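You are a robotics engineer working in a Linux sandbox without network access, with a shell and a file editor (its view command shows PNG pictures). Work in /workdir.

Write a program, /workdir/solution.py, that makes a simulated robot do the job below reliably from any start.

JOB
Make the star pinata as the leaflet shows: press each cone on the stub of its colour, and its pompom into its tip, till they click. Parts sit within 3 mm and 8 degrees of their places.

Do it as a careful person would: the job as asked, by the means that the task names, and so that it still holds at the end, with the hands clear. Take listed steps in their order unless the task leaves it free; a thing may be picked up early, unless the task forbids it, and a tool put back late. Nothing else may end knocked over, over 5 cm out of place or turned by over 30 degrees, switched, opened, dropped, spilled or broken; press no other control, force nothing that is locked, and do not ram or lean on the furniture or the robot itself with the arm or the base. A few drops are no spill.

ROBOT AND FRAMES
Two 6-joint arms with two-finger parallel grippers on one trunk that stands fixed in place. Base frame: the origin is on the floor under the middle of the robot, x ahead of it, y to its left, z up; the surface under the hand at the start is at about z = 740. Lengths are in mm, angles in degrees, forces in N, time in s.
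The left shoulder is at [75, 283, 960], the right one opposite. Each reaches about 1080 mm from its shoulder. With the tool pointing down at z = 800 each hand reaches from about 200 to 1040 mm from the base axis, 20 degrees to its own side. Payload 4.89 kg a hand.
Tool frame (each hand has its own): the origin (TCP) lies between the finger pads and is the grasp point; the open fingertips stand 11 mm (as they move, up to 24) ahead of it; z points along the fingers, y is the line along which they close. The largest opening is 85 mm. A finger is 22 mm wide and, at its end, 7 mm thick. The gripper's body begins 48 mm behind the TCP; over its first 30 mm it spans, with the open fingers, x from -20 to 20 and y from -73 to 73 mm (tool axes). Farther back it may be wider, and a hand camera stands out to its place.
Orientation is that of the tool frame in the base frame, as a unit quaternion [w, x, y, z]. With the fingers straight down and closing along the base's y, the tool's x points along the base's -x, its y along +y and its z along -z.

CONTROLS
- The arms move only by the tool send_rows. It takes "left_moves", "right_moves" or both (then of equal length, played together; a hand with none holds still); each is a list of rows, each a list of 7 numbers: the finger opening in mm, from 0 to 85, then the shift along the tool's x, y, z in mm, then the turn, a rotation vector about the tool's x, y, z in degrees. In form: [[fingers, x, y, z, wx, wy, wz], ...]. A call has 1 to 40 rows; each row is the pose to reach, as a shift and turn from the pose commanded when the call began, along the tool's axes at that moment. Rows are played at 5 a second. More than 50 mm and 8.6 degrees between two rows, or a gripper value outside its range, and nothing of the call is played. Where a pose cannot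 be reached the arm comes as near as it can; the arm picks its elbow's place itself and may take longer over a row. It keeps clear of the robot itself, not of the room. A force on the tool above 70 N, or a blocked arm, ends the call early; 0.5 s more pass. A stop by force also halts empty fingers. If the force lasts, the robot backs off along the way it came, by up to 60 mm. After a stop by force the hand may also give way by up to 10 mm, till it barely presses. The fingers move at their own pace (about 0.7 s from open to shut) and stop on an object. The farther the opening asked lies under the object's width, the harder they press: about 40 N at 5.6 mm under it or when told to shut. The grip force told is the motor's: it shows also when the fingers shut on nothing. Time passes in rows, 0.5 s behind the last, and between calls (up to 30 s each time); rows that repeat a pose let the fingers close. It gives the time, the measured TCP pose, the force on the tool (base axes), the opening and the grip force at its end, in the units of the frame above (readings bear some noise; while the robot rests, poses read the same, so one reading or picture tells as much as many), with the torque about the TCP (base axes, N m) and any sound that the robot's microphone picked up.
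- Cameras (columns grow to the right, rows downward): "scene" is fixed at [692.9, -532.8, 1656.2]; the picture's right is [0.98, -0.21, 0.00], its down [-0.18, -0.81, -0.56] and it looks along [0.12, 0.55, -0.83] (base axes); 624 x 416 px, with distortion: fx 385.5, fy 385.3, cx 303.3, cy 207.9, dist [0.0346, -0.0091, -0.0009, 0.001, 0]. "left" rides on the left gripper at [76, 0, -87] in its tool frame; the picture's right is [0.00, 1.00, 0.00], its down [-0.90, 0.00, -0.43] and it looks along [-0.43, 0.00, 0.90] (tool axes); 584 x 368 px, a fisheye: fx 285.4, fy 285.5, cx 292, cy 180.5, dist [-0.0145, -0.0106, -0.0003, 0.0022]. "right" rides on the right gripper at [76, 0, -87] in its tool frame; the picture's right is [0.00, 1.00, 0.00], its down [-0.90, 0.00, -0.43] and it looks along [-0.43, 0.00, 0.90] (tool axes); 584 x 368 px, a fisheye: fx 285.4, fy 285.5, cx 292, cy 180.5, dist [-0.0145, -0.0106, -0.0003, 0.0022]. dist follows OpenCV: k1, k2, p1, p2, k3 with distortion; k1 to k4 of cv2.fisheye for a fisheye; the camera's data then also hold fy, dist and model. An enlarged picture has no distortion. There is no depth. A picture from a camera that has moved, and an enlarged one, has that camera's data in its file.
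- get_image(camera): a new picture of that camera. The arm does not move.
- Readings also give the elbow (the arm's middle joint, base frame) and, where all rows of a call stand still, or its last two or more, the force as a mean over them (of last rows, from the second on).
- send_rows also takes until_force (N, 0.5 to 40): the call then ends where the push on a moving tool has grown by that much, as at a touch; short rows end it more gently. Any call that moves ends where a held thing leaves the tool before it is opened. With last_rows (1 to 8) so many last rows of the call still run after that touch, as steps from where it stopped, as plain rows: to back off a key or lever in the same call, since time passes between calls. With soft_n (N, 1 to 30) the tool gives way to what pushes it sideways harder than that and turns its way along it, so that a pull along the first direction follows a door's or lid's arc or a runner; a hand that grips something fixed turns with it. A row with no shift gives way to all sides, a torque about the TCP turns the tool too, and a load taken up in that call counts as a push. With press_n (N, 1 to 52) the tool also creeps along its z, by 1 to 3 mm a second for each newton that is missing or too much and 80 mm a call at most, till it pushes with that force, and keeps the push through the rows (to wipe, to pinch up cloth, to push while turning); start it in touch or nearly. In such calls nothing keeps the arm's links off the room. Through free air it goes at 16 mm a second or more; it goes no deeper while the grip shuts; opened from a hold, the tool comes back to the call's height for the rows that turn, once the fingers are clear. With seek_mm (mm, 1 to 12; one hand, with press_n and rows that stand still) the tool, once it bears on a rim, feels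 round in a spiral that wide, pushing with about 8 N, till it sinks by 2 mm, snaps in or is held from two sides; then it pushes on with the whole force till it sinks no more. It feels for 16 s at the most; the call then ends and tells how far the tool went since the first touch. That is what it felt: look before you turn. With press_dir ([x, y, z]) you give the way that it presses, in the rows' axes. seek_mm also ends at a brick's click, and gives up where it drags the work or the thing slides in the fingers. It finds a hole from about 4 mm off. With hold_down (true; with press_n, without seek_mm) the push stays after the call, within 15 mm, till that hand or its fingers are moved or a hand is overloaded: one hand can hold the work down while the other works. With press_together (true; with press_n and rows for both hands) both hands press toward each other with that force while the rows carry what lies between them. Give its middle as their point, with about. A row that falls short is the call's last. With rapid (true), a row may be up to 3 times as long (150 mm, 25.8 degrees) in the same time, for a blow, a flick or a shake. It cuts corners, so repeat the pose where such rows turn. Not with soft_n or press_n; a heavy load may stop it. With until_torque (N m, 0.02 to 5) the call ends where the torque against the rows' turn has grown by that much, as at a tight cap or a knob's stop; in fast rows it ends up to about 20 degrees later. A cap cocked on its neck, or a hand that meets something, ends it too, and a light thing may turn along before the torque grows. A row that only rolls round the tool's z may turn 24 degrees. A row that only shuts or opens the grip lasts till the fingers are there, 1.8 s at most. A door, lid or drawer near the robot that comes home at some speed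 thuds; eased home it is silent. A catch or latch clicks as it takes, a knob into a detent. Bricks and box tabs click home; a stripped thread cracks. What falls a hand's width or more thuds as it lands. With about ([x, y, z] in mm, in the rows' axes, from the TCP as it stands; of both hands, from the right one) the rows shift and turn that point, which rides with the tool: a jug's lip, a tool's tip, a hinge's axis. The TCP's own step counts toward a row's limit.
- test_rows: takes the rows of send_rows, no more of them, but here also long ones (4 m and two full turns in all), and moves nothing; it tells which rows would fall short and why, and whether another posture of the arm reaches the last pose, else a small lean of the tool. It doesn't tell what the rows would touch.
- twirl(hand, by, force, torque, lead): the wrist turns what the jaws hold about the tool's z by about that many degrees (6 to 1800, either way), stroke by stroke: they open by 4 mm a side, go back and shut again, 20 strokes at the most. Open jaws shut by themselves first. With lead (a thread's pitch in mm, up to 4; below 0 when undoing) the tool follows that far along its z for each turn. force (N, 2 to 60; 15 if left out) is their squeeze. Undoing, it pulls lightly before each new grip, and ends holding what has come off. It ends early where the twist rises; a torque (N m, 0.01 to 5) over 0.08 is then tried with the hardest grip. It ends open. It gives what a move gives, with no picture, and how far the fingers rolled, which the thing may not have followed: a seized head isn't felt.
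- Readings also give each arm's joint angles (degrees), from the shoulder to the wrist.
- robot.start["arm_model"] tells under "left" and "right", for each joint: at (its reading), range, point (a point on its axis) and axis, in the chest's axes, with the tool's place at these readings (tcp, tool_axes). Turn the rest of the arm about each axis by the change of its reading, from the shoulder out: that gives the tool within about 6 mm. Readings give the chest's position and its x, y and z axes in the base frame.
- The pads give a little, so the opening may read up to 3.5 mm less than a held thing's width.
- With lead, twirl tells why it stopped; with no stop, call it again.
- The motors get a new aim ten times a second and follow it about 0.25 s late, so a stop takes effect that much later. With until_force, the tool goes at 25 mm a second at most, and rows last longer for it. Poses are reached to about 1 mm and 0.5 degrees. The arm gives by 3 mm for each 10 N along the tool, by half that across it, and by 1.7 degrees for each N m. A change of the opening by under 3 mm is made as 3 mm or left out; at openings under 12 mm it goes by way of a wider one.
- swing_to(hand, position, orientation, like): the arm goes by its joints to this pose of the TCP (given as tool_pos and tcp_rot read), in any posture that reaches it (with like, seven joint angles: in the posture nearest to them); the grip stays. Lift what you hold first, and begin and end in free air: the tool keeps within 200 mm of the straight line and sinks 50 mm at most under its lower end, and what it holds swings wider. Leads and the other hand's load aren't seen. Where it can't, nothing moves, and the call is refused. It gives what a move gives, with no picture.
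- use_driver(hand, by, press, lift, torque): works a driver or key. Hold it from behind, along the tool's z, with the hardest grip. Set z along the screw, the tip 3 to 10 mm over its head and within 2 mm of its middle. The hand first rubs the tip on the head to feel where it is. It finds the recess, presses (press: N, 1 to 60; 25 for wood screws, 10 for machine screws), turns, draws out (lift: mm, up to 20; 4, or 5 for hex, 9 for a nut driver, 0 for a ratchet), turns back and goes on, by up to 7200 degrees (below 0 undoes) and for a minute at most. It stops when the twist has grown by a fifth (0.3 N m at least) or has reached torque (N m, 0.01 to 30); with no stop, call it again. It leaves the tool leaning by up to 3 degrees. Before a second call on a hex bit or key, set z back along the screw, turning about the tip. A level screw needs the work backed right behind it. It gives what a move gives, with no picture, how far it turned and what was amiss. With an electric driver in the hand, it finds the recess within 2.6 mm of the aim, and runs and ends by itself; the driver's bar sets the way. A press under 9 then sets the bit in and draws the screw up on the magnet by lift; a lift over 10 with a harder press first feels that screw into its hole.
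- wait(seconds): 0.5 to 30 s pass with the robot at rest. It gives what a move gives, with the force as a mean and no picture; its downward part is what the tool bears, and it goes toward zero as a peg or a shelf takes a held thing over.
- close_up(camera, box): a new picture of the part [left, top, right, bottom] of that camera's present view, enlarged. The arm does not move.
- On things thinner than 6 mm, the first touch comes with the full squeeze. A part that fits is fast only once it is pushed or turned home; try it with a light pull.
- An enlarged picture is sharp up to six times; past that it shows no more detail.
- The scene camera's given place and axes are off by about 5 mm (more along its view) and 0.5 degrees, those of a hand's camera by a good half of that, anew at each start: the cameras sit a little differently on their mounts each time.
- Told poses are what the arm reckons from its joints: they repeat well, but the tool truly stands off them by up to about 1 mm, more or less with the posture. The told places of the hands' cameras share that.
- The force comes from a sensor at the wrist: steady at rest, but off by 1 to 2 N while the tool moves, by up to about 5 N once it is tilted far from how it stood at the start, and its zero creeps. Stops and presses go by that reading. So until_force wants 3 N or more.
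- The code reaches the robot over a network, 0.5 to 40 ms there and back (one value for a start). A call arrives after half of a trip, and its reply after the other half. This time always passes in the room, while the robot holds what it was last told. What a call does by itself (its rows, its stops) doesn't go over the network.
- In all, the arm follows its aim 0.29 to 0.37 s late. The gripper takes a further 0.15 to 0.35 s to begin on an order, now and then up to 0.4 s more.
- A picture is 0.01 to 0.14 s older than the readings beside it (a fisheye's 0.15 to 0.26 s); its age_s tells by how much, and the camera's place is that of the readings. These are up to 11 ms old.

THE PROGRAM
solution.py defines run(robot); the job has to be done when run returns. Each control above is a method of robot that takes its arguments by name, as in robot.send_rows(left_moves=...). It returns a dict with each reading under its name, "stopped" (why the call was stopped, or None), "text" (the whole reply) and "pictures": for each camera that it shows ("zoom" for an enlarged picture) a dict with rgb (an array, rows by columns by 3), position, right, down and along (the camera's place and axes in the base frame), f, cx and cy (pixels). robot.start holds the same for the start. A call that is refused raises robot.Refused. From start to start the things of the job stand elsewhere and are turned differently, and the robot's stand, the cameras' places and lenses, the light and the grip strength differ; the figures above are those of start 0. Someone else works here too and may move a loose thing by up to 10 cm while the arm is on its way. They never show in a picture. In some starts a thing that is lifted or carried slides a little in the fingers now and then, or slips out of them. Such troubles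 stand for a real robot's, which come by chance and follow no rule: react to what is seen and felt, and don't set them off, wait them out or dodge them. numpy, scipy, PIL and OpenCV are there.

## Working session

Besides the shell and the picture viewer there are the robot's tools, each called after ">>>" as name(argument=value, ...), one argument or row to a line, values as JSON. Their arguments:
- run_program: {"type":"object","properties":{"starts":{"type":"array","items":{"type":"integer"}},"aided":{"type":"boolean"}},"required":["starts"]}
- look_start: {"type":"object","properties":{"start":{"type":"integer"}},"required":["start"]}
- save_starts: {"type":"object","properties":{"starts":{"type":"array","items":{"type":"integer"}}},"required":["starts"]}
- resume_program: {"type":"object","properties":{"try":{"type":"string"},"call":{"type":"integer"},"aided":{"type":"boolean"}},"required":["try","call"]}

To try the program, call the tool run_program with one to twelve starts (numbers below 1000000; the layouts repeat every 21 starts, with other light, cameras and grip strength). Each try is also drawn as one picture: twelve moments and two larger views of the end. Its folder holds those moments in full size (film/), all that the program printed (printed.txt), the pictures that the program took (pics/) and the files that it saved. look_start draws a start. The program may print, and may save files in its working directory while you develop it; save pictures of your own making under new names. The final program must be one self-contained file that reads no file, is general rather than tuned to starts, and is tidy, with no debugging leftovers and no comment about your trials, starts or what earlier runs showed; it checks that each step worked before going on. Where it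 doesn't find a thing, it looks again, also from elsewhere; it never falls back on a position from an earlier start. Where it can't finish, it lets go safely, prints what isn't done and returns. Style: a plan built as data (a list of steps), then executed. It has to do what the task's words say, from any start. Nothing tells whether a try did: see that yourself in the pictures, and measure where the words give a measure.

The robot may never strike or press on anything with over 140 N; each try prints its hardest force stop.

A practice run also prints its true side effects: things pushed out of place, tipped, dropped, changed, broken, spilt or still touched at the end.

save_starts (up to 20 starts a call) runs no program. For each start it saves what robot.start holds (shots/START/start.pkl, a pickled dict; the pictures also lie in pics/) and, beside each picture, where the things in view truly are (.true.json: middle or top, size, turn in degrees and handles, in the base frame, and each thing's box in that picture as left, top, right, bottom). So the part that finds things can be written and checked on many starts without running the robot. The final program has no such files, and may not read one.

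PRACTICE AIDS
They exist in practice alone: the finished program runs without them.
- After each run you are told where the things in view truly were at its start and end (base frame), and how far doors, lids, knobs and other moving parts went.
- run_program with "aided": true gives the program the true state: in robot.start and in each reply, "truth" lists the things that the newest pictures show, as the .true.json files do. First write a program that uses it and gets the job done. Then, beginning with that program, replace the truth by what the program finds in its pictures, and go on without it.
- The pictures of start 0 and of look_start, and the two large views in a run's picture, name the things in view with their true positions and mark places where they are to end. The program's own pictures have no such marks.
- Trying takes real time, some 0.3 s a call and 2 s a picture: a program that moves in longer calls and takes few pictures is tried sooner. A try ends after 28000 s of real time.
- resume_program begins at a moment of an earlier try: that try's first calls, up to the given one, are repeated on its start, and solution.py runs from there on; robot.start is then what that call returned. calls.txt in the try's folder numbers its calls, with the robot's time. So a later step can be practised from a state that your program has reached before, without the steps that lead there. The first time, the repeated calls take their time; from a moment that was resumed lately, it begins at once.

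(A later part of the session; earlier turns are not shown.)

```bash
cd /workdir && cat src/40_find.py
```

```text
# ------------------------------------------------------------------ finding things

WORK_AREA = ((520.0, -760.0), (1120.0, 760.0))  # what the arms can reach of the table's level


def blobs(view, colour, level, least, most):
    """Middles, on the given level, of the colour's patches that measure least to most mm2."""
    _, _, stats, middles = cv2.connectedComponentsWithStats(view.mask[colour] * (view.hidden == 0).astype(np.uint8))
    for area, pixel in zip(stats[1:, cv2.CC_STAT_AREA], middles[1:]):
        point = view.on_level(pixel, level)
        inside = (point[:2] > WORK_AREA[0]).all() and (point[:2] < WORK_AREA[1]).all()
        if inside and least < area / view.scale(point) ** 2 < most:
            yield pixel


def find_pot(views, fitted):
    """The pot's pose, from the colours of its stubs or cones; None if it isn't in the views."""
    height, out = TABLE + POT_HEIGHT, {colour: 100.0 if ("cone", colour) in fitted else 66.0 for colour in COLOURS}
    yaws = np.radians(np.arange(0, 360, 5.0))
    offsets = np.array(list(itertools.product(np.arange(-24, 25, 4.0), repeat=2)))
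    best, best_score = None, 0.5
    for view in views:
        for pixel in blobs(view, TOP, height + out[TOP], 600, 9000):
            middles = np.c_[view.on_level(pixel, height + out[TOP])[:2] + offsets, np.full(len(offsets), height)]
            score, count = 0.0, 1.0
            for colour in COLOURS:
                for x, y, z in stub_pose(colour, out[colour]).apply(revolve([(0, 9.0)], 4)):
                    turned = np.c_[x * np.cos(yaws) - y * np.sin(yaws), x * np.sin(yaws) + y * np.cos(yaws), z + 0 * yaws]
                    for other in views:
                        pixels = other.project(middles[:, None] + turned)
                        shown = other.sample(other.hidden, pixels, 1) == 0
                        score, count = score + shown * other.sample(other.mask[colour], pixels), count + shown
            score = score / np.maximum(count, 20)
            if score.max() > best_score:
                i, j = np.unravel_index(np.argmax(score), score.shape)
                best, best_score = pot_pose(*middles[i, :2], math.degrees(yaws[j])), score.max()
    if best is None:
        return None
    return slid(best, fit_outlines(views, [pot_pieces(fitted)], lambda x: [slid(best, x)], [8, 8, 8], (9, 5, 2.5, 1.2)))


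def pot_likeness(view, pot, fitted):
    """How well a view shows the pot's nearer stubs or cones at this pose: 0 to 1."""
    scores = []
    for colour in COLOURS:
        seat = pot.times(stub_pose(colour, SEAT["cone"]))
        if seat.z @ unit(view.camera.p - pot.p) > 0.1:
            body, *seams = part_pieces("cone", colour) if ("cone", colour) in fitted else [Piece(STUB, colour)]
            scores.append(likeness([view], [Piece(np.vstack([body.points, STUB]), colour)] + seams, seat))
    scores = sorted(score for score in scores if score is not None)
    return float(np.mean(scores[len(scores) // 2:])) if scores else 0.0


def refit_pot(view, pot, fitted):
    """How like the pot a view is at the best pose near the given one, and that pose."""
    fits = []
    for turn in (0, -8, 8):
        start = slid(upright(pot), [0, 0, turn])
        pose = slid(start, fit_outlines([view], [pot_pieces(fitted)], lambda x: [slid(start, x)], [5, 5, 5], (7, 3, 1.5)))
        fits.append((pot_likeness(view, pose, fitted), pose))
        if fits[-1][0] > 0.85:
            break
    return max(fits, key=lambda fit: fit[0])


def fit_cameras(views, pot):
    """The pot's pose and each hand camera's mounting error, from views of the bare pot."""
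    def errors(x):
        return {"left": x[3:9], "right": x[9:]}

    def place(x):
        for view in views:
            view.correct(errors(x)[view.side])
        return [slid(pot, x)]

    x = fit_outlines(views, [pot_pieces([])], place, [10, 10, 10] + [4, 4, 4, 0.4, 0.4, 0.4] * 2, (8, 4, 2, 1, 1))
    return place(x)[0], errors(x)


def guesses(view, kind, colour):
    """Poses that a part may have if it makes one of the view's patches of its colour."""
    if kind == "pompom":
        for pixel in blobs(view, colour, TABLE + BALL_FLAT, 200, 1500):
            for lift in (0.0, BOARDS[kind][1]):
                yield Pose(view.on_level(pixel, TABLE + BALL_FLAT + lift), np.eye(3))
        return
    for pixel in blobs(view, colour, TABLE + 25, 500, 6000):
        yield Pose(view.on_level(pixel, TABLE + 45) - 38 * UP, np.eye(3))
        for azimuth in range(0, 360, 15):
            yield Pose(view.on_level(pixel, TABLE + 21), frame(heading(azimuth, -7))).backed(48)


def rough_pieces(kind, colour):
    """What can be found of a part before its axis is known."""
    return part_pieces(kind if kind == "cone" else "ball", colour)


def refit(views, kind, colour, pose, reaches):
    """The pose near the given one at which a cone or a pompom's ball fits the pictures best."""
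    rise = 6.0 if len(views) > 1 else 3.0 if kind == "cone" else 1.0
    lean = 1e-3 if kind == "pompom" else 1.5 if angle(pose.z, UP) < 8 else 10.0
    x = fit_outlines(views, [rough_pieces(kind, colour)], lambda x: [nudged(pose, x)], [6, 6, rise, lean, lean], reaches)
    return nudged(pose, x)


def find_part(views, kind, colour, prior=None):
    """The pose of a loose part and how like it the pictures are there (a pompom's axis stays open)."""
    def rated(poses):
        scores = [likeness(views, rough_pieces(kind, colour), pose) or 0.0 for pose in poses]
        return [(scores[i], poses[i]) for i in np.argsort(scores)[::-1] if scores[i] > 0.2]

    poses = [pose for view in views for pose in guesses(view, kind, colour)]
    tries = [pose for _, pose in rated(poses)[:3]] + [pose for _, pose in rated([prior] if prior else [])]
    fits = rated([refit(views, kind, colour, pose, (9, 5, 2.5, 1.5)) for pose in tries])
    return fits[0] if fits else (0.0, None)


def fringe_lines(view, centre, colour):
    """Normals, line directions and weights of the slits and tiers seen on a pompom's ball."""
    scale = view.scale(centre)
    grey = cv2.GaussianBlur(np.log(view.rgb.max(2) + 0.03), (0, 0), max(0.6, 0.1 * scale))
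    gx, gy = cv2.Scharr(grey, -1, 1, 0), cv2.Scharr(grey, -1, 0, 1)
    tensor = cv2.GaussianBlur(np.dstack([gx * gx - gy * gy, 2 * gx * gy, gx * gx + gy * gy]), (0, 0), max(0.8, 0.3 * scale))
    normals = DIRECTIONS[DIRECTIONS @ unit(view.camera.p - centre) > 0.42]
    points = centre + normals * (BALL + FRINGE) / 2
    shown = view.sees(points) & (view.sample(cv2.erode(view.mask[colour], np.ones((5, 5))), view.project(points)) > 0)
    if shown.sum() < 30:
        return np.zeros((0, 7))
    normals, pixels = normals[shown], view.project(points[shown])
    a, b, power = view.sample(tensor, pixels).T + 1e-9
    turn = 0.5 * np.arctan2(b, a)
    lines = np.cross(np.cross(view.rays(pixels), view.rays(pixels + np.c_[-np.sin(turn), np.cos(turn)])), normals)
    weight = (a * a + b * b) / power ** 2 * np.minimum(np.sqrt(power / np.median(power)), 2)
    return np.c_[normals, lines / np.linalg.norm(lines, axis=1, keepdims=True), weight]


def fringe_score(axes, lines):
    """How well the fringe runs along the meridians and parallels about each axis (at most 1)."""
    u, v = axes @ lines[:, 3:6].T, axes @ np.cross(lines[:, :3], lines[:, 3:6]).T
    return (2 * ((u * u - v * v) / (u * u + v * v + 1e-3)) ** 2 - 1) @ lines[:, 6] / (lines[:, 6].sum() + 1e-9)


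def peg_score(view, centre, colour, axes):
    """Evidence in one view for a peg that points against each of the axes."""
    spine = centre - axes[:, None] * np.linspace(BALL_FLAT + 1.5, PEG_END - 2.5, 9)[None, :, None]
    sight = spine - view.camera.p
    sight /= np.linalg.norm(sight, axis=2, keepdims=True)
    across = np.cross(sight, axes[:, None])
    breadth = np.linalg.norm(across, axis=2)
    across /= breadth[..., None] + 1e-9
    depth = ((spine - centre) * sight).sum(2)
    clear = np.linalg.norm(spine - centre - depth[..., None] * sight, axis=2) > FRINGE + 0.5
    shown = (clear | (depth < 0)) & (view.sample(view.hidden, view.project(spine), 1) == 0)
    grey = np.log(view.rgb + 0.04)
    steps = []
    for side in (across, -across):
        inner, middle, outer, beyond = (view.sample(grey, view.project(spine + side * (PEG_RADIUS + out)))
                                        for out in (-1.6, -0.55, 0.55, 1.6))
        steps.append(np.linalg.norm(middle - outer, axis=2)
                     - 0.35 * np.linalg.norm(outer - beyond, axis=2) - 0.1 * np.linalg.norm(inner - middle, axis=2))
    first, second = np.clip(np.array(steps) / 0.2, 0, 1)
    tinted = view.sample(view.mask[colour], view.project(spine))
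    evidence = np.where(clear, (0.3 * (first + second) + np.minimum(first, second) - 0.5) * breadth, 0.5) - 1.2 * tinted
    bare = shown & clear  # a peg is evenly shaded along its length
    streaks = np.linalg.norm(np.diff(view.sample(grey, view.project(spine)), axis=1), axis=2) * bare[:, 1:] * bare[:, :-1]
    return (evidence * shown).mean(1) - np.clip(streaks.max(1) - 0.15, 0, 0.3)


def find_axis(views, centre, colour, plausible):
    """A pompom's axis from its fringe and its peg; plausible(axes) rates axes beforehand."""
    lines, coarse = np.vstack([fringe_lines(view, centre, colour) for view in views]), DIRECTIONS[::2]

    def pegs(axes):
        return sum(peg_score(view, centre, colour, axes) for view in views)

    rating = fringe_score(coarse, lines[::2]) + plausible(coarse)
    seeds = [coarse[np.argmax(rating + pegs(coarse))]]
    for _ in range(3):
        seeds.append(coarse[np.argmax(rating)])
        rating[coarse @ seeds[-1] > 0.93] = -np.inf
    fan = np.array([unit([x, y, 1]) for x, y in itertools.product(np.tan(np.radians(np.arange(-14, 14.1, 1.4))), repeat=2)])
    axes = np.vstack([fan @ frame(seed).T for seed in seeds])
    return axes[np.argmax(fringe_score(axes, lines) + plausible(axes) + pegs(axes))]


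def resting_axes(centre):
    """Rates a resting pompom's axes: the peg can't reach into the table; mostly it lies on it or stands."""
    def plausible(axes):
        tip = centre[2] - PEG_END * axes[:, 2]
        return 0.15 * (np.abs(tip - TABLE - 2) < 3) - 2.0 * (tip < TABLE - 3) - 0.3 * (tip > centre[2] + 14)
    return plausible


def resting_pompom(views, colour, centre, ground):
    """The pose of a loose pompom whose ball has been found above the given level."""
    sight = unit(sum(unit(view.camera.p - centre) for view in views))
    grounded = centre[2] - BALL_FLAT - ground < 8
    centre = centre + grounded * sight * (ground + BALL_FLAT - centre[2]) / sight[2]
    pose = Pose(centre, frame(find_axis(views, centre, colour, resting_axes(centre))))
    spread = [2, 2, 0.2 if grounded else 2, 4, 4]
    pose = nudged(pose, fit_outlines(views, [part_pieces("pompom", colour)], lambda x: [nudged(pose, x)], spread, (2, 1.5, 1)))
    return Pose(pose.p, np.eye(3)) if angle(pose.z, UP) < 12 else pose


def ball_score(view, centres, colour, by_hand=1.0):
    """How well a pompom's ball at each of the centres explains where a view shows its colour (at most 0).

    Colour that is missing where a hand may be counts with the given weight.
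    """
    ring, score = revolve([(0, 1.0)], 36) @ frame(view.camera.p - centres[0]).T, 0.0
    for radius in (9.0, 11.0, 12.5, 15.8, 17.5, 19.5):
        pixels = view.project(centres[:, None] + radius * ring)
        tinted = view.sample(view.mask[colour], pixels) > 0
        wrong = ~tinted * np.where(view.sample(view.hands, pixels), by_hand, 1.0) if radius < BALL else tinted
        score -= (wrong * (view.sample(view.hidden, pixels, 1) == 0)).mean(1)
    return score


def slipped_pompom(views, colour, pose, tool):
    """A held pompom's rough pose: the own camera tells where it lies in the picture, the other one how deep."""
    own, other = views

    def plausible(axes):
        return 0.5 * (axes @ pose.z - 1) - 2.0 * (axes @ pose.z < 0.3)

    sight, steps = frame(pose.p - own.camera.p), np.arange(-9, 9.1, 0.5)
    offsets = np.array(list(itertools.product(steps, steps, [0])))
    centres = pose.p + offsets @ sight.T
    score = ball_score(own, centres, colour) - (offsets ** 2).sum(1) / 2000 - ((centres - tool.p) @ tool.R[:, 1] / 5) ** 2
    centre = centres[score > score.max() - 0.03].mean(0)
    centres = centre + np.outer(steps, unit(centre - own.camera.p))
    rating = 2 * ball_score(other, centres, colour, 0.3) - (steps / 14) ** 2
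    axis = find_axis([own], centre, colour, plausible)
    axes = np.array([spin(unit(cross(sight[:, 2], axis)) * turn) @ axis for turn in range(-30, 31, 2)])
    lines = np.vstack([fringe_lines(view, centres[np.argmax(rating)], colour) for view in views])
    score = rating[:, None] + [peg_score(other, each, colour, axes) for each in centres]
    score += fringe_score(axes, lines) + plausible(axes) + peg_score(own, centre, colour, axes)
    i, j = np.unravel_index(np.argmax(score), score.shape)
    return Pose(centres[i], spin(swing(pose.z, axes[j])) @ pose.R)


def slipped_cone(views, colour, pose, tool):
    """A held cone's rough pose: it may have slid or turned between the fingers."""
    pads, options = tool.p + 12 * tool.z, []
    for turn, x, z in itertools.product(range(-32, 33, 8), (-7, 0, 7), (-7, 0, 7)):
        R = spin(tool.R[:, 1] * turn)
        slipped = Pose(pads + R @ (pose.p - pads) + tool.R @ [x, 0, z], R @ pose.R)
        score = likeness(views, part_pieces("cone", colour), slipped) or 0.0
        options.append((score - abs(turn) / 600 - math.hypot(x, z) / 300, slipped))
    return max(options, key=lambda option: option[0])[1]


def align(views, part, pose, pot, fitted):
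    """The pot's pose behind a part. The arms don't quite agree on where things are: a second camera is set right."""
    first, *others = views
    eyes, beyond = [view.camera for view in others], first.without([pose.apply(OUTLINE[part[0]])])

    def place(x):
        for view, eye in zip(others, eyes):
            view.camera = eye.shifted(x[3:])
        return [slid(pot, x)]

    return place(fit_outlines([beyond, *others], [pot_pieces(fitted)], place, [4, 4, 3, 0.7, 0.7, 0.7], (4, 2, 1.2)))[0]


def fit_joint(views, part, pose, pot, fitted):
    """The poses of a part and of the pot that is to take it, from aligned pictures by one hand or by each."""
    eyes, (body, *marks) = [view.camera for view in views], part_pieces(*part)

    def place(x):
        for view, eye in zip(views[1:], eyes[1:]):
            view.camera = eye.shifted(x[12:])
        moved = nudged(pose, x)
        return [moved, Pose(pot.p + x[5:8], spin(x[8:11]) @ pot.R), Pose(moved.p, moved.R * (1 + x[11]))]

    size, reaches = (1e-4, (7, 4, 2, 1.2)) if part[0] == "cone" else (0.05, (2, 1.5, 1, 1))  # a fringe has no sure size
    spread = [4, 4, 4, 6, 6] + [4, 4, 1, 1, 1, 3] + [size] + [0.7] * 3
    return place(fit_outlines(views, [marks, pot_pieces(fitted), [body]], place, spread, reaches))[:2]


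def find_held(views, part, pose, tool, pot, fitted):
    """The poses of a part that is held before its joint and of the pot; None unless both hands' pictures show them."""
    kind, colour = part
    pot, taker = align(views, part, pose, pot, fitted), stub_pose(colour, SEAT["cone"]).apply(TAKER[kind])
    apart = [view.without([pot.apply(taker)]) for view in views]
    spike, best, best_score = [piece for piece in pot_pieces(fitted) if piece.colour == colour], None, 0.55
    slipped = (slipped_cone if kind == "cone" else slipped_pompom)(apart, colour, pose, tool)
    for rough in [pose] * (kind == "cone") + [slipped]:
        copies = [copy.copy(view) for view in views]
        poses = fit_joint(copies, part, rough, pot, fitted)
        scores = [likeness([view], part_pieces(*part), poses[0]) or 0.0 for view in copies]
        if kind == "pompom":  # from the side a finger hides the ball, but the peg has to show
            scores[1] = copies[1].sees(poses[0].apply(PEG[:40])).mean()
        beyond = [view.without([poses[0].apply(OUTLINE[kind])]) for view in copies]
        met = max(likeness([view], [Piece(taker, colour)] + spike, poses[1]) or 0.0 for view in beyond)
        if met > 0.7 and min(scores) > 0.38 and np.mean(scores) > best_score:
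            best, best_score = poses, np.mean(scores)
    return best


def top_view(view, low, high, level, step):
    """The pixels of a level grid (rows along x, columns along y) and which of them are in sight."""
    x, y = np.meshgrid(np.arange(low[0], high[0], step), np.arange(low[1], high[1], step), indexing="ij")
    pixels = view.project(np.dstack([x, y, np.full_like(x, level)]))
    return pixels, view.sample(view.hidden, pixels, 1) == 0


def find_board(views, kind, near):
    """The pose of a board's top about a place: it is a little yellower than the table and has sharp edges."""
    (side, thickness), step = BOARDS[kind], 2.0
    low, level = near[:2] - 290, TABLE + thickness
    tint, sharp, count = 0.0, 0.0, 1e-3
    for view in views:
        pixels, shown = top_view(view, low, low + 580, level, step)
        wood = shown & (view.sample(cv2.erode(view.mask["wood"], np.ones((3, 3))), pixels) > 0)
        if wood.sum() < 2000:
            continue
        red, green, blue = cv2.split(cv2.GaussianBlur(view.sample(view.rgb, pixels), (0, 0), 0.7))
        yellow = (green - blue) / np.maximum(red - blue, 0.02)
        grey = np.log(green + 0.03)
        detail = grey - cv2.GaussianBlur(grey, (0, 0), 1.5)
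        slopes = np.dstack([cv2.Sobel(detail, -1, 0, 1), cv2.Sobel(detail, -1, 1, 0)])
        tint = tint + wood * np.clip((yellow - np.median(yellow[wood])) / 0.1, -0.6, 1.2)
        sharp = sharp + wood[..., None] * slopes / 0.12
        count = count + wood
    if np.ndim(count) == 0:
        return None
    tint, sharp = tint / count, sharp / count[..., None]
    x, y = np.meshgrid(*[np.arange(-90, 91) * step] * 2, indexing="ij")
    best, best_score = None, 0.15
    for yaw in np.arange(0, 90, 1.5):
        ahead, left = heading(yaw)[:2], heading(yaw + 90)[:2]
        u, v = np.abs(x * ahead[0] + y * ahead[1]), np.abs(x * left[0] + y * left[1])
        out = np.maximum(u, v) - side / 2
        band = np.clip(-out / step, -1, 1) * (np.abs(out) < 20)
        score = cv2.filter2D(tint, -1, band / (band > 0).sum(), borderType=cv2.BORDER_CONSTANT)
        for normal, part in ((ahead, u >= v), (left, u < v)):
            line = np.clip(1 - np.abs(out) / step, 0, 1) * part
            score += cv2.filter2D(np.minimum(np.abs(sharp @ normal), 1), -1, 0.35 * line / line.sum(),
                                  borderType=cv2.BORDER_CONSTANT)
        if score.max() > best_score:
            middle = low + step * np.array(np.unravel_index(np.argmax(score), score.shape))
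            best, best_score = Pose(np.r_[middle, level], spin([0, 0, yaw])), score.max()
    return best


def largest_patch(views, name, low, high, closing):
    """The convex outline (x, y) of the largest patch of a colour on the table's level."""
    step, found = 4.0, False
    for view in views:
        pixels, shown = top_view(view, low, high, TABLE, step)
        patch = (shown & (view.sample(view.mask[name], pixels) > 0)).astype(np.uint8)
        found = found | (cv2.morphologyEx(patch, cv2.MORPH_OPEN, np.ones((closing, closing))) > 0)
    count, labels, stats, _ = cv2.connectedComponentsWithStats(found.astype(np.uint8))
    if count < 2 or stats[1:, cv2.CC_STAT_AREA].max() < 400:
        return None
    cells = np.argwhere(labels == 1 + np.argmax(stats[1:, cv2.CC_STAT_AREA]))
    return cv2.convexHull((cells * step + low).astype(np.float32))


def find_table(views):
    return largest_patch(views, "wood", np.array([400.0, -1000.0]), (1200.0, 1000.0), 6)


def find_leaflet(views):
    """The leaning leaflet as a box (pose, half sizes), from its lower edge on the table."""
    outline = largest_patch(views, "white", np.array([850.0, -600.0]), (1300.0, 700.0), 3)
    if outline is None:
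        return None
    corners = cv2.approxPolyDP(outline, 10, True)[:, 0].astype(float)
    sides = [(a, b) for a, b in zip(corners, np.roll(corners, -1, 0))
             if abs((b - a)[1]) > abs((b - a)[0]) and min(a[0], b[0]) < corners[:, 0].min() + 30]
    if not sides:
        return None
    first, second = sorted(max(sides, key=lambda side: norm(side[1] - side[0])), key=lambda corner: corner[0])
    width, height, lean = LEAFLET
    along = np.r_[unit(second - first), 0.0]
    upward = heading(azimuth_of(along) - math.copysign(90, along[1]), 90 - lean)
    middle = np.r_[first, TABLE] + along * width / 2 + upward * height / 2
    return Pose(middle, frame(upward, along)), np.array([width / 2 + 15, 12.0, height / 2 + 10])
```

```bash
cd /workdir && cat src/20_space.py && cat work/sub.py && cat work/t61.py && cat work/dev_tail.py
```

```text
# ------------------------------------------------------------------ free space

class Solids:
    """Obstacles as tapered rods, balls and boxes, standing on the table."""

    def __init__(self, floor=TABLE):
        self.floor = floor
        self.rods, self.balls, self.boxes = [], [], []

    def add_profile(self, pose, profile):
        for (s0, r0), (s1, r1) in zip(profile, profile[1:]):
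            self.rods.append(np.r_[pose.p + s0 * pose.z, pose.z, s1 - s0, r0, r1])

    def add_part(self, kind, pose):
        if kind == "cone":
            self.add_profile(pose, CONE)
        else:
            self.balls.append(np.r_[pose.p, BALL])
            self.add_profile(pose, [(-PEG_END, PEG_RADIUS), (0.0, PEG_RADIUS)])

    def add_pot(self, pose, fitted):
        self.balls.append(np.r_[pose.p, POT_RADIUS])
        self.add_profile(pose, [(-POT_HEIGHT, POT_RADIUS), (8 - POT_HEIGHT, POT_RADIUS), (-50.0, 22.0)])
        for colour in COLOURS:
            stub = pose.times(stub_pose(colour))
            self.add_profile(stub, FLANGE)
            if ("cone", colour) not in fitted:
                self.add_profile(stub, PLUG)
        for kind, colour in fitted:
            self.add_part(kind, pose.times(stub_pose(colour, SEAT[kind])))

    def distance(self, points):
        """Distance of each point from the nearest solid (negative inside)."""
        least = points[:, 2] - self.floor
        square = (points ** 2).sum(1)[:, None]
        if self.rods:
            rod = np.array(self.rods)
            base, axis, length, r0, r1 = rod[:, :3], rod[:, 3:6], rod[:, 6], rod[:, 7], rod[:, 8]
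            s = points @ axis.T - (base * axis).sum(1)
            off = np.sqrt(np.maximum(square - 2 * points @ base.T + (base ** 2).sum(1) - s * s, 0))
            slope = (r1 - r0) / length
            side = (off - r0 - slope * np.clip(s, 0, length)) / np.hypot(1, slope)
            end = np.maximum(-s, s - length)
            gap = np.where((side > 0) & (end > 0), np.hypot(side, end), np.maximum(side, end))
            least = np.minimum(least, gap.min(1))
        if self.balls:
            ball = np.array(self.balls)
            far = np.sqrt(np.maximum(square - 2 * points @ ball[:, :3].T + (ball[:, :3] ** 2).sum(1), 0))
            least = np.minimum(least, (far - ball[:, 3]).min(1))
        for pose, half in self.boxes:
            q = np.abs((points - pose.p) @ pose.R) - half
            least = np.minimum(least, np.linalg.norm(np.maximum(q, 0), axis=1) + np.minimum(q.max(1), 0))
        return least

    def clearance(self, balls):
        """The least gap between the solids and balls given as rows (x, y, z, radius)."""
        group = np.arange(len(balls)) // 12  # only groups whose first ball is near enough are measured in full
        lead = balls[::12]
        near = self.distance(lead[:, :3])
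        offset = balls[:, :3] - lead[group, :3]
        close = balls[near[group] - np.sqrt((offset * offset).sum(1)) - balls[:, 3] <= (near - lead[:, 3]).min() + 1e-6]
        return float((self.distance(close[:, :3]) - close[:, 3]).min())


def fingertip(gap):
    """How far the fingertips stand ahead of the tool's origin."""
    return float(np.interp(gap, [0, 25, 40, 50, 65, 85], [24.6, 24.5, 23.2, 21.6, 18.3, 11.5]))


def finger_boxes(gap):
    """The fingers' boxes in the tool frame, as (low corner, high corner, point spacing)."""
    tip, g = fingertip(gap), gap / 2
    one = [((-11, g, tip - 38), (11, g + 7, tip), 3.7),
           ((-9, g + 7, tip - 38), (9, g + 13.5, tip - 6), 8),
           ((-19, g - 1, tip - 58), (19, g + 14, tip - 38), 11),
           ((-14, g + 14, tip - 62), (14, g + 34, tip - 42), 11),
           ((-19, g + 10, -92), (19, 67 + gap / 14, tip - 62), 16)]
    return one + [((lo[0], -hi[1], lo[2]), (hi[0], -lo[1], hi[2]), step) for lo, hi, step in one]


BODY_BOXES = [((-20, -42, -102), (20, 42, -47), 14),
              ((-55, -19, -121), (-30, 19, -82), 14),
              ((64, -21, -116), (99, 21, -81), 14),
              ((36, -10, -126), (70, 10, -104), 20)]
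EYE = np.array([76.0, 0.0, -99.0])  # the way from the pads to the hand's camera
_hand_balls = {}


def hand_balls(gap):
    """The hand's surface in the tool frame; all but the pads keep a few mm more room."""
    gap = round(gap)
    if gap not in _hand_balls:
        rows = [[0, 0, -back, 41] for back in range(140, 240, 20)]
        rows += [[*point, 4] for point in revolve([(-102, 37.5), (-118, 37.5)], 16)]
        for lo, hi, step in finger_boxes(gap) + BODY_BOXES:
            ticks = [np.linspace(a, b, math.ceil((b - a) / step) + 1) for a, b in zip(lo, hi)]
            grid = np.array(list(itertools.product(*ticks)))
            skin = grid[(np.isclose(grid, lo) | np.isclose(grid, hi)).any(1)]
            rows += [[*point, 0 if step < 10 else step / 4] for point in skin]
        _hand_balls[gap] = np.array(rows, float)
    return _hand_balls[gap]


# The hand in a few large balls, as the other arm has to reckon with it.
HAND_BULK = np.array([[0, y, z, r] for y, z, r in [(0, 0, 26), (-35, 0, 26), (35, 0, 26), (-45, -40, 36), (45, -40, 36),
                                                   (-45, -80, 36), (45, -80, 36), (0, -60, 36), (0, -110, 56),
                                                   (0, -160, 44), (0, -200, 44)]] + [[80, 0, -98, 32]], float)


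def placed(balls, pose):
    return np.c_[pose.apply(balls[:, :3]), balls[:, 3]]


def part_balls(kind):
    """A part's shape as balls in its own frame."""
    if kind == "cone":
        return np.c_[revolve([(s, cone_radius(s)) for s in np.linspace(0, CONE[-1][0], 9)], 12), np.zeros(108)]
    return np.array([[0, 0, 0, BALL]] + [[0, 0, -s, PEG_RADIUS] for s in (15, 19, 22, 25)], float)


# ------------------------------------------------------------------ arms

def eased(count):
    """Shares of a way, at most 1 / count apart, that begin and end slowly."""
    pace = np.ones(count) if count < 3 else np.r_[0.3, 0.7, np.ones(count - 2), 0.7, 0.3]
    return np.cumsum(pace) / pace.sum()


class Arm:
    """Closed-form kinematics of one arm, measured from the model that the robot gives."""

    LIMITS = np.array([[-120, 120], [-70, 104], [15, 156], [-55, 262], [22, 158], [-168, 168]], float)
    # Balls along the links: shares of the corners that links() lists, and radii.
    SPACING = np.array([np.roll([1 - t, t] + [0] * 7, first) for first, count in ((0, 7), (2, 8), (4, 4), (6, 4), (8, 1))
                        for t in np.linspace(0, 1, count)])
    RADII = np.array([68.0] * 7 + [49.0] * 16 + [56.0])

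    def __init__(self, start, side):
        model = start["arm_model"][side]
        chest = np.array(start["chest position"], float)
        point = np.array(model["point"], float) + chest
        axis = np.array(model["axis"], float)
        self.side = 1.0 if side == "left" else -1.0
        self.base = point[0]
        self.upper = norm(cross(point[3] - point[1], axis[1]))
        self.fore = norm(cross(point[4] - point[3], axis[1]))
        self.upper_offset = (point[1] - point[0]) @ axis[1]
        self.elbow_offset = (point[3] - point[0]) @ axis[1]
        self.offset = (point[5] - point[0]) @ axis[1]
        self.wrist = abs((point[6] - point[5]) @ axis[5])
        self.tool = abs((np.array(model["tcp"]) + chest - point[5]) @ np.array(model["tool_axes"][2]))

    def plane(self, p, z):
        """The last wrist joint, the arm plane's azimuth and normal, and the middle wrist axis."""
        last = p - self.tool * z
        d = last - self.base
        azimuth = azimuth_of(d) - math.degrees(math.asin(self.offset / max(math.hypot(d[0], d[1]), 200.0)))
        across = heading(azimuth + 90)
        return last, azimuth, across, unit(cross(z, across))

    def roll(self, pose):
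        link = self.plane(pose.p, pose.z)[3]
        return math.degrees(math.atan2(link @ pose.R[:, 1], -link @ pose.R[:, 0]))

    def rolled(self, p, z, roll):
        """The tool pose at p along z with the last joint at the given angle."""
        return Pose(p, frame(z, spin(z * roll) @ -self.plane(p, z)[3]))

    def joints(self, pose):
        """The joint angles at a tool pose, or None if the arm is too short or too long for it."""
        last, azimuth, across, link = self.plane(pose.p, pose.z)
        ahead, middle = heading(azimuth), last - self.wrist * link - self.base
        x, h = middle @ ahead, middle[2]
        c = (x * x + h * h - self.upper ** 2 - self.fore ** 2) / (2 * self.upper * self.fore)
        if abs(c) > 1 or norm((last - self.base)[:2]) < 220:
            return None
        bend = math.acos(c)
        lift = math.atan2(x, h) - math.atan2(self.fore * math.sin(bend), self.upper + self.fore * c)
        pitch = (math.degrees(lift + bend + math.atan2(link[2], link @ ahead)) + 76) % 360 - 76
        roll = math.atan2(link @ pose.R[:, 1], -link @ pose.R[:, 0])
        return np.array([azimuth, math.degrees(lift), math.degrees(bend), pitch, angle(pose.z, across), math.degrees(roll)])

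    def reaches(self, pose, slack=0.0):
        joints = self.joints(pose)
        return joints is not None and bool((np.abs(joints - np.clip(joints, *self.LIMITS.T)) <= slack).all())

    def strain(self, pose):
        """How near the joints are to their limits: 0 when well inside, 1 for each that is at one."""
        joints = self.joints(pose)
        return float(np.clip(1 - np.abs(joints[:, None] - self.LIMITS).min(1) / 12, 0, 1).sum())

    def links(self, pose, margin=0.0):
        """The upper arm, the forearm and the wrist as balls."""
        last, azimuth, across, link = self.plane(pose.p, pose.z)
        joints, middle = self.joints(pose), last - self.wrist * link
        shoulder = self.base + self.upper_offset * across
        upper = self.upper * heading(azimuth, 30 if joints is None else 90 - joints[1])
        first = middle + (self.elbow_offset - self.offset) * across
        corners = np.array([shoulder + upper / 3, shoulder + upper, self.base + self.elbow_offset * across + upper, first,
                            first + 20 * self.side * across, middle, middle - 20 * link, last, last - 52 * pose.z])
        return np.c_[self.SPACING @ corners, self.RADII + margin]

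    def path(self, a, b, step=30.0, turn=7.0):
        """Poses from a to b: the tool goes straight and its last joint turns evenly."""
        tilt, roll_a, roll_b = swing(a.z, b.z), self.roll(a), self.roll(b)

        def at(t):
            return self.rolled(a.p + t * (b.p - a.p), spin(tilt * t) @ a.z, roll_a + t * (roll_b - roll_a))

        probe = [at(t) for t in np.linspace(0, 1, 7)]
        fastest = 6 * max(norm(spin_of(u.R.T @ v.R)) for u, v in zip(probe, probe[1:]))
        count = max(1, math.ceil(max(norm(b.p - a.p) / step, fastest / turn)))
        return at, count


class Hand:
    """One hand: its readings, its moves and its camera."""

    def __init__(self, rig, side):
        self.rig, self.side = rig, side
        self.arm = Arm(rig.robot.start, side)
        self.opening = min(85.0, self.gap)
        self.lens = rig.robot.start["pictures"][side]
        self.mount = self.pose.inverse().times(camera_pose(self.lens))
        self.mount_error = np.zeros(6)
        self.load = None  # the held part and its pose in the tool frame
        self.way_back = []  # the poses that the hand last came by, latest first

    def reading(self, name):
        return self.rig.state[f"{self.side}_{name}"]

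    @property
    def pose(self):
        w, x, y, z = self.reading("tcp_rot")
        return Pose(np.array(self.reading("tool_pos"), float), Rotation.from_quat([x, y, z, w]).as_matrix())

    @property
    def gap(self):
        return float(self.reading("finger_gap"))

    @property
    def force(self):
        return np.array(self.reading("force"), float)

    def balls(self, pose, gap, load=None):
        """Hand, arm and load as balls with the tool at a pose within reach."""
        rows = [placed(hand_balls(gap), pose), self.arm.links(pose)]
        if load:
            (kind, _), held = load
            rows.append(placed(part_balls(kind), pose.times(held)))
        return np.vstack(rows)

    def bulk(self, pose):
        """Hand and arm as the other arm has to reckon with them."""
        return list(placed(HAND_BULK, pose)) + list(self.arm.links(pose, 17.0))

    def keeps_off(self, pose, others, room=8.0):
        """Whether this arm, with its tool at a pose, leaves room for the other arm at those poses."""
        solids, other = Solids(-math.inf), self.rig.other(self)
        solids.balls = self.bulk(pose)
        return all(solids.clearance(other.balls(each, other.gap)) > room for each in others)

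    def play(self, poses, **options):
        """Sends the poses as rows; tells whether all were played."""
        for first in range(0, len(poses), 40):
            back = self.pose.inverse()
            steps = [back.times(pose) for pose in poses[first:first + 40]]
            rows = [[float(v) for v in (self.opening, *step.p, *spin_of(step.R))] for step in steps]
            if self.rig.call("send_rows", **{self.side + "_moves": rows}, **options)["stopped"]:
                return False
        return True

    def move(self, *goals, step=42.0, turn=7.5, settle=1, **options):
        """Goes straight from pose to pose, easing in and out; tells whether nothing stopped it."""
        poses = []
        for start, goal in zip((self.pose,) + goals, goals):
            at, count = self.arm.path(start, goal, step, turn)
            poses += map(at, eased(count) if step > 8 else np.arange(1, count + 1) / count)
        while poses:
            # A call's rows stay well under half a turn from its start.
            turned = [norm(spin_of(self.pose.R.T @ pose.R)) > 150 for pose in poses[:38]] + [True]
            batch, poses = poses[:turned.index(True)], poses[turned.index(True):]
            if not self.play(batch + batch[-1:] * settle, **options):
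                return False
            if norm(self.pose.p - batch[-1].p) > 25:
                raise Trouble(f"the {self.side} arm fell short")
        return True

    @property
    def grips(self):
        """Whether something keeps the fingers from the opening asked."""
        return self.gap - self.opening > 1.5

    def set_gap(self, opening):
        self.opening = max(0.0, float(opening))
        self.play([self.pose] * 2)

    def firm_up(self):
        """Tightens a grip that is slack; tells whether the fingers hold something."""
        if self.gap - self.opening < 2.2:
            self.set_gap(self.opening - 3)
        return self.grips

    def aim(self, target, direction, distance, x_hint, above=6.0):
        """The tool pose whose camera sees the target from that direction, clear of the fingers."""
        sight = frame(-unit(direction), x_hint)
        ray = self.mount.R @ np.array([0, -math.sin(math.radians(above)), math.cos(math.radians(above))])
        R = sight @ frame(ray, np.array([1.0, 0, 0])).T
        return Pose(target + distance * unit(direction) - R @ self.mount.p, R)

    def look(self, target=None, half=None):
        """An enlarged picture of the ball about the target, or of the whole middle of the view."""
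        height, width = self.lens["rgb"].shape[:2]
        if target is None:
            u, v, size = self.lens["cx"], height / 2, height / 2
        else:
            ray = self.pose.times(self.mount).inverse().apply(target)
            u, v = self.lens["f"] * math.radians(angle(ray, UP)) * unit(ray[:2]) + [self.lens["cx"], self.lens["cy"]]
            size = np.clip(self.lens["f"] * half / norm(ray), 30, height / 2)
        u, v = np.clip(u, size, width - size), np.clip(v, size, height - size)
        box = [int(u - size), int(v - size), int(u + size), int(v + size)]
        picture = self.rig.call("close_up", camera=self.side, box=box)["pictures"]["zoom"]
        view = View(picture, self.side, self.mount_error)
        for hand in self.rig.hands.values():
            view.hide(hand.pose, finger_boxes(hand.gap) + BODY_BOXES[:1 if hand is self else 4])
        return view


class Rig:
    """The robot, its latest readings and what its microphone has picked up."""

    def __init__(self, robot):
        self.robot, self.state, self.clicks = robot, dict(robot.start), 0
        self.hands = {side: Hand(self, side) for side in ("left", "right")}

    def call(self, name, **arguments):
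        try:
            reply = getattr(self.robot, name)(**arguments)
        except self.robot.Refused as refusal:
            raise Trouble(f"{name} was refused: {refusal}") from refusal
        self.state.update(reply)
        heard = " ".join(line for line in reply["text"].splitlines() if line.startswith("heard"))
        self.clicks += "snap" in heard or "click" in heard
        return reply

    def nudge(self, shifts):
        """Shifts the aims of the hands together."""
        shares = np.linspace(0, 1, math.ceil(max(map(norm, shifts.values())) / 4 + 1e-6) + 1)[1:]
        moves = {hand.side + "_moves": [[hand.opening, *map(float, share * shift @ hand.pose.R), 0, 0, 0]
                                        for share in (*shares, 1)] for hand, shift in shifts.items()}
        self.call("send_rows", **moves)

    def other(self, hand):
        return self.hands["right" if hand.side == "left" else "left"]
def sub(path, old, new):
    path='/workdir/src/'+{'h':'10_head','s':'20_space','v':'30_view','f':'40_find','p':'50_plan','w':'60_work'}[path]+'.py'
    s=open(path).read(); assert s.count(old)==1,(path,old,s.count(old)); open(path,'w').write(s.replace(old,new))
exec(open('/workdir/work/replay.py').read())
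R=Run('037_start58'); ims=[]
pose=Pose(np.array([875.3,274.8,749.]),np.eye(3))
for n in (215,217,218):
    v=R.view(n); ims.append(draw(v,[pose.apply(OUTLINE['cone'])]))
for n in (215,217,218):
    v=R.view(n); im=draw(v,[]); im[v.mask['purple']>0]=(0,255,0); ims.append(im)
sheet(ims,3,size=450)
v=R.view(217); sh=v.paint(pose.apply(OUTLINE['cone']))>0
hsv=cv2.cvtColor(cv2.GaussianBlur(v.rgb,(0,0),.8),cv2.COLOR_RGB2HSV)[sh&(v.hidden==0)]
print(np.percentile(hsv,[5,25,50,75,95],axis=0).round(2))


# ================================================================== development wrapper (not part of the program)
import base64, sys, pickle, time, traceback, zlib
np.set_printoptions(precision=1, suppress=True, linewidth=200)
DEV = dict(n=0, depth=0, replies=[], notes=[], truth={}, maker=None)
RESUME = None
STEPS = None


def plain(x):
    if isinstance(x, Pose): return ("__pose", x.p, x.R)
    if isinstance(x, dict): return {k: plain(v) for k, v in x.items()}
    if isinstance(x, (list, tuple)): return type(x)(plain(v) for v in x) if type(x) in (list, tuple) else [plain(v) for v in x]
    return x


def unplain(x):
    if isinstance(x, tuple) and len(x) == 3 and isinstance(x[0], str) and x[0] == "__pose": return Pose(x[1], x[2])
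    if isinstance(x, dict): return {k: unplain(v) for k, v in x.items()}
    if type(x) in (list, tuple): return type(x)(unplain(v) for v in x)
    return x


def snapshot(m):
    return plain(dict(world=dict(vars(m.world)), holder=m.holder and m.holder.side, clicks=m.rig.clicks,
                      maker={k: v for k, v in vars(m).items() if k not in ("rig", "world", "hands", "overview", "holder")},
                      state={k: v for k, v in m.rig.state.items() if k not in ("pictures", "truth", "text")},
                      hands={h.side: dict({k: v for k, v in vars(h).items() if k not in ("rig", "arm", "lens")},
                                          lens=dict(h.lens, rgb=h.lens["rgb"].shape)) for h in m.hands}))


def restore(robot, snap):
    snap = unplain(snap)
    for side, h in snap["hands"].items():
        h["lens"]["rgb"] = np.zeros(h["lens"]["rgb"], np.uint8)

    class Proxy:
        start = dict(snap["state"], pictures={s: h["lens"] for s, h in snap["hands"].items()})
        def __getattr__(self, name): return getattr(robot, name)
    m = Maker(Proxy())
    vars(m.world).update(snap["world"]); vars(m).update(snap["maker"]); m.rig.clicks = snap["clicks"]
    for side, h in snap["hands"].items(): vars(m.rig.hands[side]).update(h)
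    m.holder = snap["holder"] and m.rig.hands[snap["holder"]]
    return m


_print, LOG = print, []
def print(*a):
    if sys.exc_info()[0] not in (None, Trouble): a += ("BUG " + traceback.format_exc(),)
    LOG.append(" ".join(str(x) for x in a))
    if DEV.get("offline") or not LOG[-1].startswith("===="): _print(LOG[-1])
def log(*a):
    LOG.append("  " * DEV["depth"] + " ".join(str(x) for x in a))
    if DEV.get("offline"): _print(LOG[-1])


def brief(x):
    if isinstance(x, Grasp): return f"Grasp(cost {x.cost:.1f} {brief(x.tool)} open {x.opening:.0f} direct {x.direct})"
    if isinstance(x, Pose): return f"<{x.p} z az {azimuth_of(x.z):.1f} tilt {angle(x.z, UP):.1f} x az {azimuth_of(x.R[:, 0]):.1f}>"
    if isinstance(x, Hand): return x.side
    if isinstance(x, View): return f"view{getattr(x, 'n', '')}"
    if isinstance(x, (list, tuple)): return "(" + ", ".join(brief(v) for v in x[:4]) + (", ..." if len(x) > 4 else "") + ")"
    if isinstance(x, (float, np.floating)): return f"{x:.2f}"
    return str(x)


_call = Rig.call
def call(self, name, **a):
    r = _call(self, name, **a)
    DEV["n"] += 1
    DEV["replies"].append((DEV["n"], name, a, {k: ({c: {q: w for q, w in p.items() if q != "rgb"} for c, p in v.items()} if k == "pictures" else v) for k, v in r.items()}))
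    for t in r.get("truth", []): DEV["truth"][t["name"]] = (DEV["n"], t)
    if name == "send_rows":
      for side in [q for q in ("left", "right") if q + "_moves" in a]:
        rows = a[side + "_moves"]
        opts = {k: v for k, v in a.items() if not k.endswith("_moves") and k != "press_dir"}
        notes = [l for l in r["text"].splitlines() if not l.startswith(("clock", "left_", "right_", "chest", "left joints", "right joints"))]
        log(f"#{DEV['n']} t{r['clock']:.0f} {side[0].upper()} {len(rows)} rows {opts or ''} -> {np.array(r[side + '_tool_pos'])} F{np.array(r[side + '_force'])} gap {r[side + '_finger_gap']}/{r[side + '_gripper_force']:.0f} of {rows[-1][0]:.1f}", *[n[:150] for n in notes])
    else:
        log(f"#{DEV['n']} {name} {a.get('camera', '')}")
    return r
Rig.call = call

_init = View.__init__
def init(self, *a):
    _init(self, *a); self.n = DEV["n"]
View.__init__ = init


def truth_of(name):
    n, t = DEV["truth"].get(name, (None, None))
    return "" if t is None else f"[truth #{n} {np.array(t['centre'])} tilt {t['tilt']} yaw {t['yaw']}]"


def traced(f, after=None, quiet=False):
    def g(*a, **k):
        if not quiet: log(f.__name__, *[brief(x) for x in a if not isinstance(x, Maker)]); DEV["depth"] += 1
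        t = time.process_time()
        try: r = f(*a, **k)
        finally: DEV["depth"] -= not quiet
        if after: log("=", f.__name__, after(r, *a), f"({time.process_time() - t:.1f}s)")
        return r
    g.__name__ = f.__name__
    return g


def pot_line(r, m, *a):
    return f"{m.world.pot.p} yaw {wrap(azimuth_of(m.world.pot.R[:, 0]) - 120):.1f} " + truth_of("papered pinata pot")


def part_line(part, pose):
    return f"{part[1]} {part[0]} mid {pose.p + pose.z * (45.9 if part[0] == 'cone' else -7)} az {azimuth_of(pose.z):.0f} tilt {angle(pose.z, UP):.0f} " + truth_of(f"{part[1]} {part[0]}")


for _n in ("survey", "station", "present", "fetch", "take", "put_down", "free", "set_on", "press", "check", "watch", "hold", "recover", "inspect"):
    setattr(Maker, _n, traced(getattr(Maker, _n)))
Maker.calibrate = traced(Maker.calibrate, lambda r, m: " ".join(str(h.mount_error * [1, 1, 1, 10, 10, 10]) for h in m.hands))
Maker.notice = traced(Maker.notice, lambda r, m: "no pot" if not r else pot_line(r, m) + "".join("\n        " + part_line(*i) for i in m.world.loose.items())
                      + "".join(f"\n        {k} board {brief(b)} " + truth_of(k + " board") for k, b in m.world.boards.items())
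                      + f"\n        leaflet {m.world.leaflet and brief(m.world.leaflet[0])}", True)
Maker.locate_pot = traced(Maker.locate_pot, pot_line, True)
Maker.locate = traced(Maker.locate, lambda r, m, part, views: f"{len(r)}/{len(views)} views " + part_line(part, m.world.loose[part])
                      + " like " + brief([likeness([v], rough_pieces(*part), m.world.loose[part]) for v in views]), True)
_measure = Maker.measure
def measure(m, hand):
    part, pose = hand.load[0], hand.pose.times(hand.load[1]); t = time.process_time()
    DEV["notes"].append(("measure", DEV["n"] + 1, plain(dict(load=hand.load, pot=m.world.pot, fitted=list(m.world.fitted)))))
    ok = _measure(m, hand); r = hand.pose.times(hand.load[1])
    log("= measure", "unseen" if not ok else f"seat {m.world.seat(part).inverse().apply(r.p)} lean {angle(r.z, m.world.seat(part).z):.1f}"
        + (f" peg {m.world.seat(part).inverse().apply(r.p - PEG_END * r.z)}" if part[0] == "pompom" else "")
        + f" moved {r.p - pose.p} {angle(r.z, pose.z):.1f} | " + part_line(part, r) + " | pot " + pot_line(r, m), f"({time.process_time() - t:.1f}s)")
    return ok
Maker.measure = measure
Maker.way_left = traced(Maker.way_left, lambda r, m, hand: f"{r:.1f} pot " + pot_line(r, m), True)
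_call2 = Rig.call
def call2(self, name, **a):
    m = DEV["maker"]
    if m and name == "send_rows":
        DEV["notes"].append(("world", DEV["n"] + 1, plain(dict(pot=m.world.pot, fitted=list(m.world.fitted), loose=dict(m.world.loose),
                             loads={h.side: h.load for h in m.hands}))))
    return _call2(self, name, **a)
Rig.call = call2
pot_likeness = traced(pot_likeness, lambda r, *a: brief(r), True)
choose_grasp = traced(choose_grasp, lambda r, w, part, pose, *a: brief(r) + ("" if r is None else " load " + brief(load_pose(r.tool, pose))), True)
_route = find_route
def find_route(*a):
    t = time.process_time(); r = _route(*a); t = time.process_time() - t
    if r is None or t > 1: log("= find_route", r and len(r), f"({t:.1f}s)")
    return r

_carry_out = carry_out
def carry_out(maker, step):
    index = PLAN.index(step)
    print(f"==== step {index} {step} after call {DEV['n']} wall {time.strftime('%H:%M:%S')}")
    if not DEV.get("offline"):
        pickle.dump(dict(snapshot(maker), n=DEV["n"], index=index), open(f"state_{index:02d}.pkl", "wb"))
    return _carry_out(maker, step)


_run = run
def run(robot):
    global Maker
    first = 0
    if RESUME:
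        snap = pickle.loads(zlib.decompress(base64.b64decode(RESUME)))
        maker, first, DEV["n"] = restore(robot, snap), snap["index"], snap["n"]
    else:
        maker = Maker(robot)
        for t in robot.start.get("truth", []): DEV["truth"][t["name"]] = (0, t)
    DEV["maker"] = maker
    try:
        if "experiment" in globals():
            maker.rig.state.update({k: v for k, v in robot.start.items() if k != "pictures"})
            return experiment(maker)
        steps = PLAN[first:] if STEPS is None else [PLAN[i] for i in STEPS]
        left = list(itertools.dropwhile(lambda step: carry_out(maker, step), steps))
        if not DEV.get("offline"):
            index = PLAN.index(steps[-1]) + 1
            pickle.dump(dict(snapshot(maker), n=DEV["n"], index=index), open(f"state_{index:02d}.pkl", "wb"))
        if STEPS is None: maker.clear_hands()
        print("LEFT", left)
    except Exception:
        print(traceback.format_exc())
    finally:
        if not DEV.get("offline"): open("log.txt", "w").write("\n".join(LOG) + "\n"); pickle.dump(DEV["replies"], open("replies.pkl", "wb")); pickle.dump(DEV["notes"], open("notes.pkl", "wb"))


_fit_joint = fit_joint
def fit_joint(views, part, pose, pot, fitted):
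    r = _fit_joint(views, part, pose, pot, fitted)
    if len(views) == 1: log("= fit_joint", brief(misfit(r[0], r[1].times(stub_pose(part[1], SEAT[part[0]])))), "pot moved", r[1].p - pot.p)
    log("  like", brief([likeness([v], part_pieces(*part), r[0]) for v in views]), "taker",
        brief([likeness([v], [Piece(stub_pose(part[1], SEAT["cone"]).apply(TAKER[part[0]]), part[1])], r[1]) for v in views]))
    return r
```

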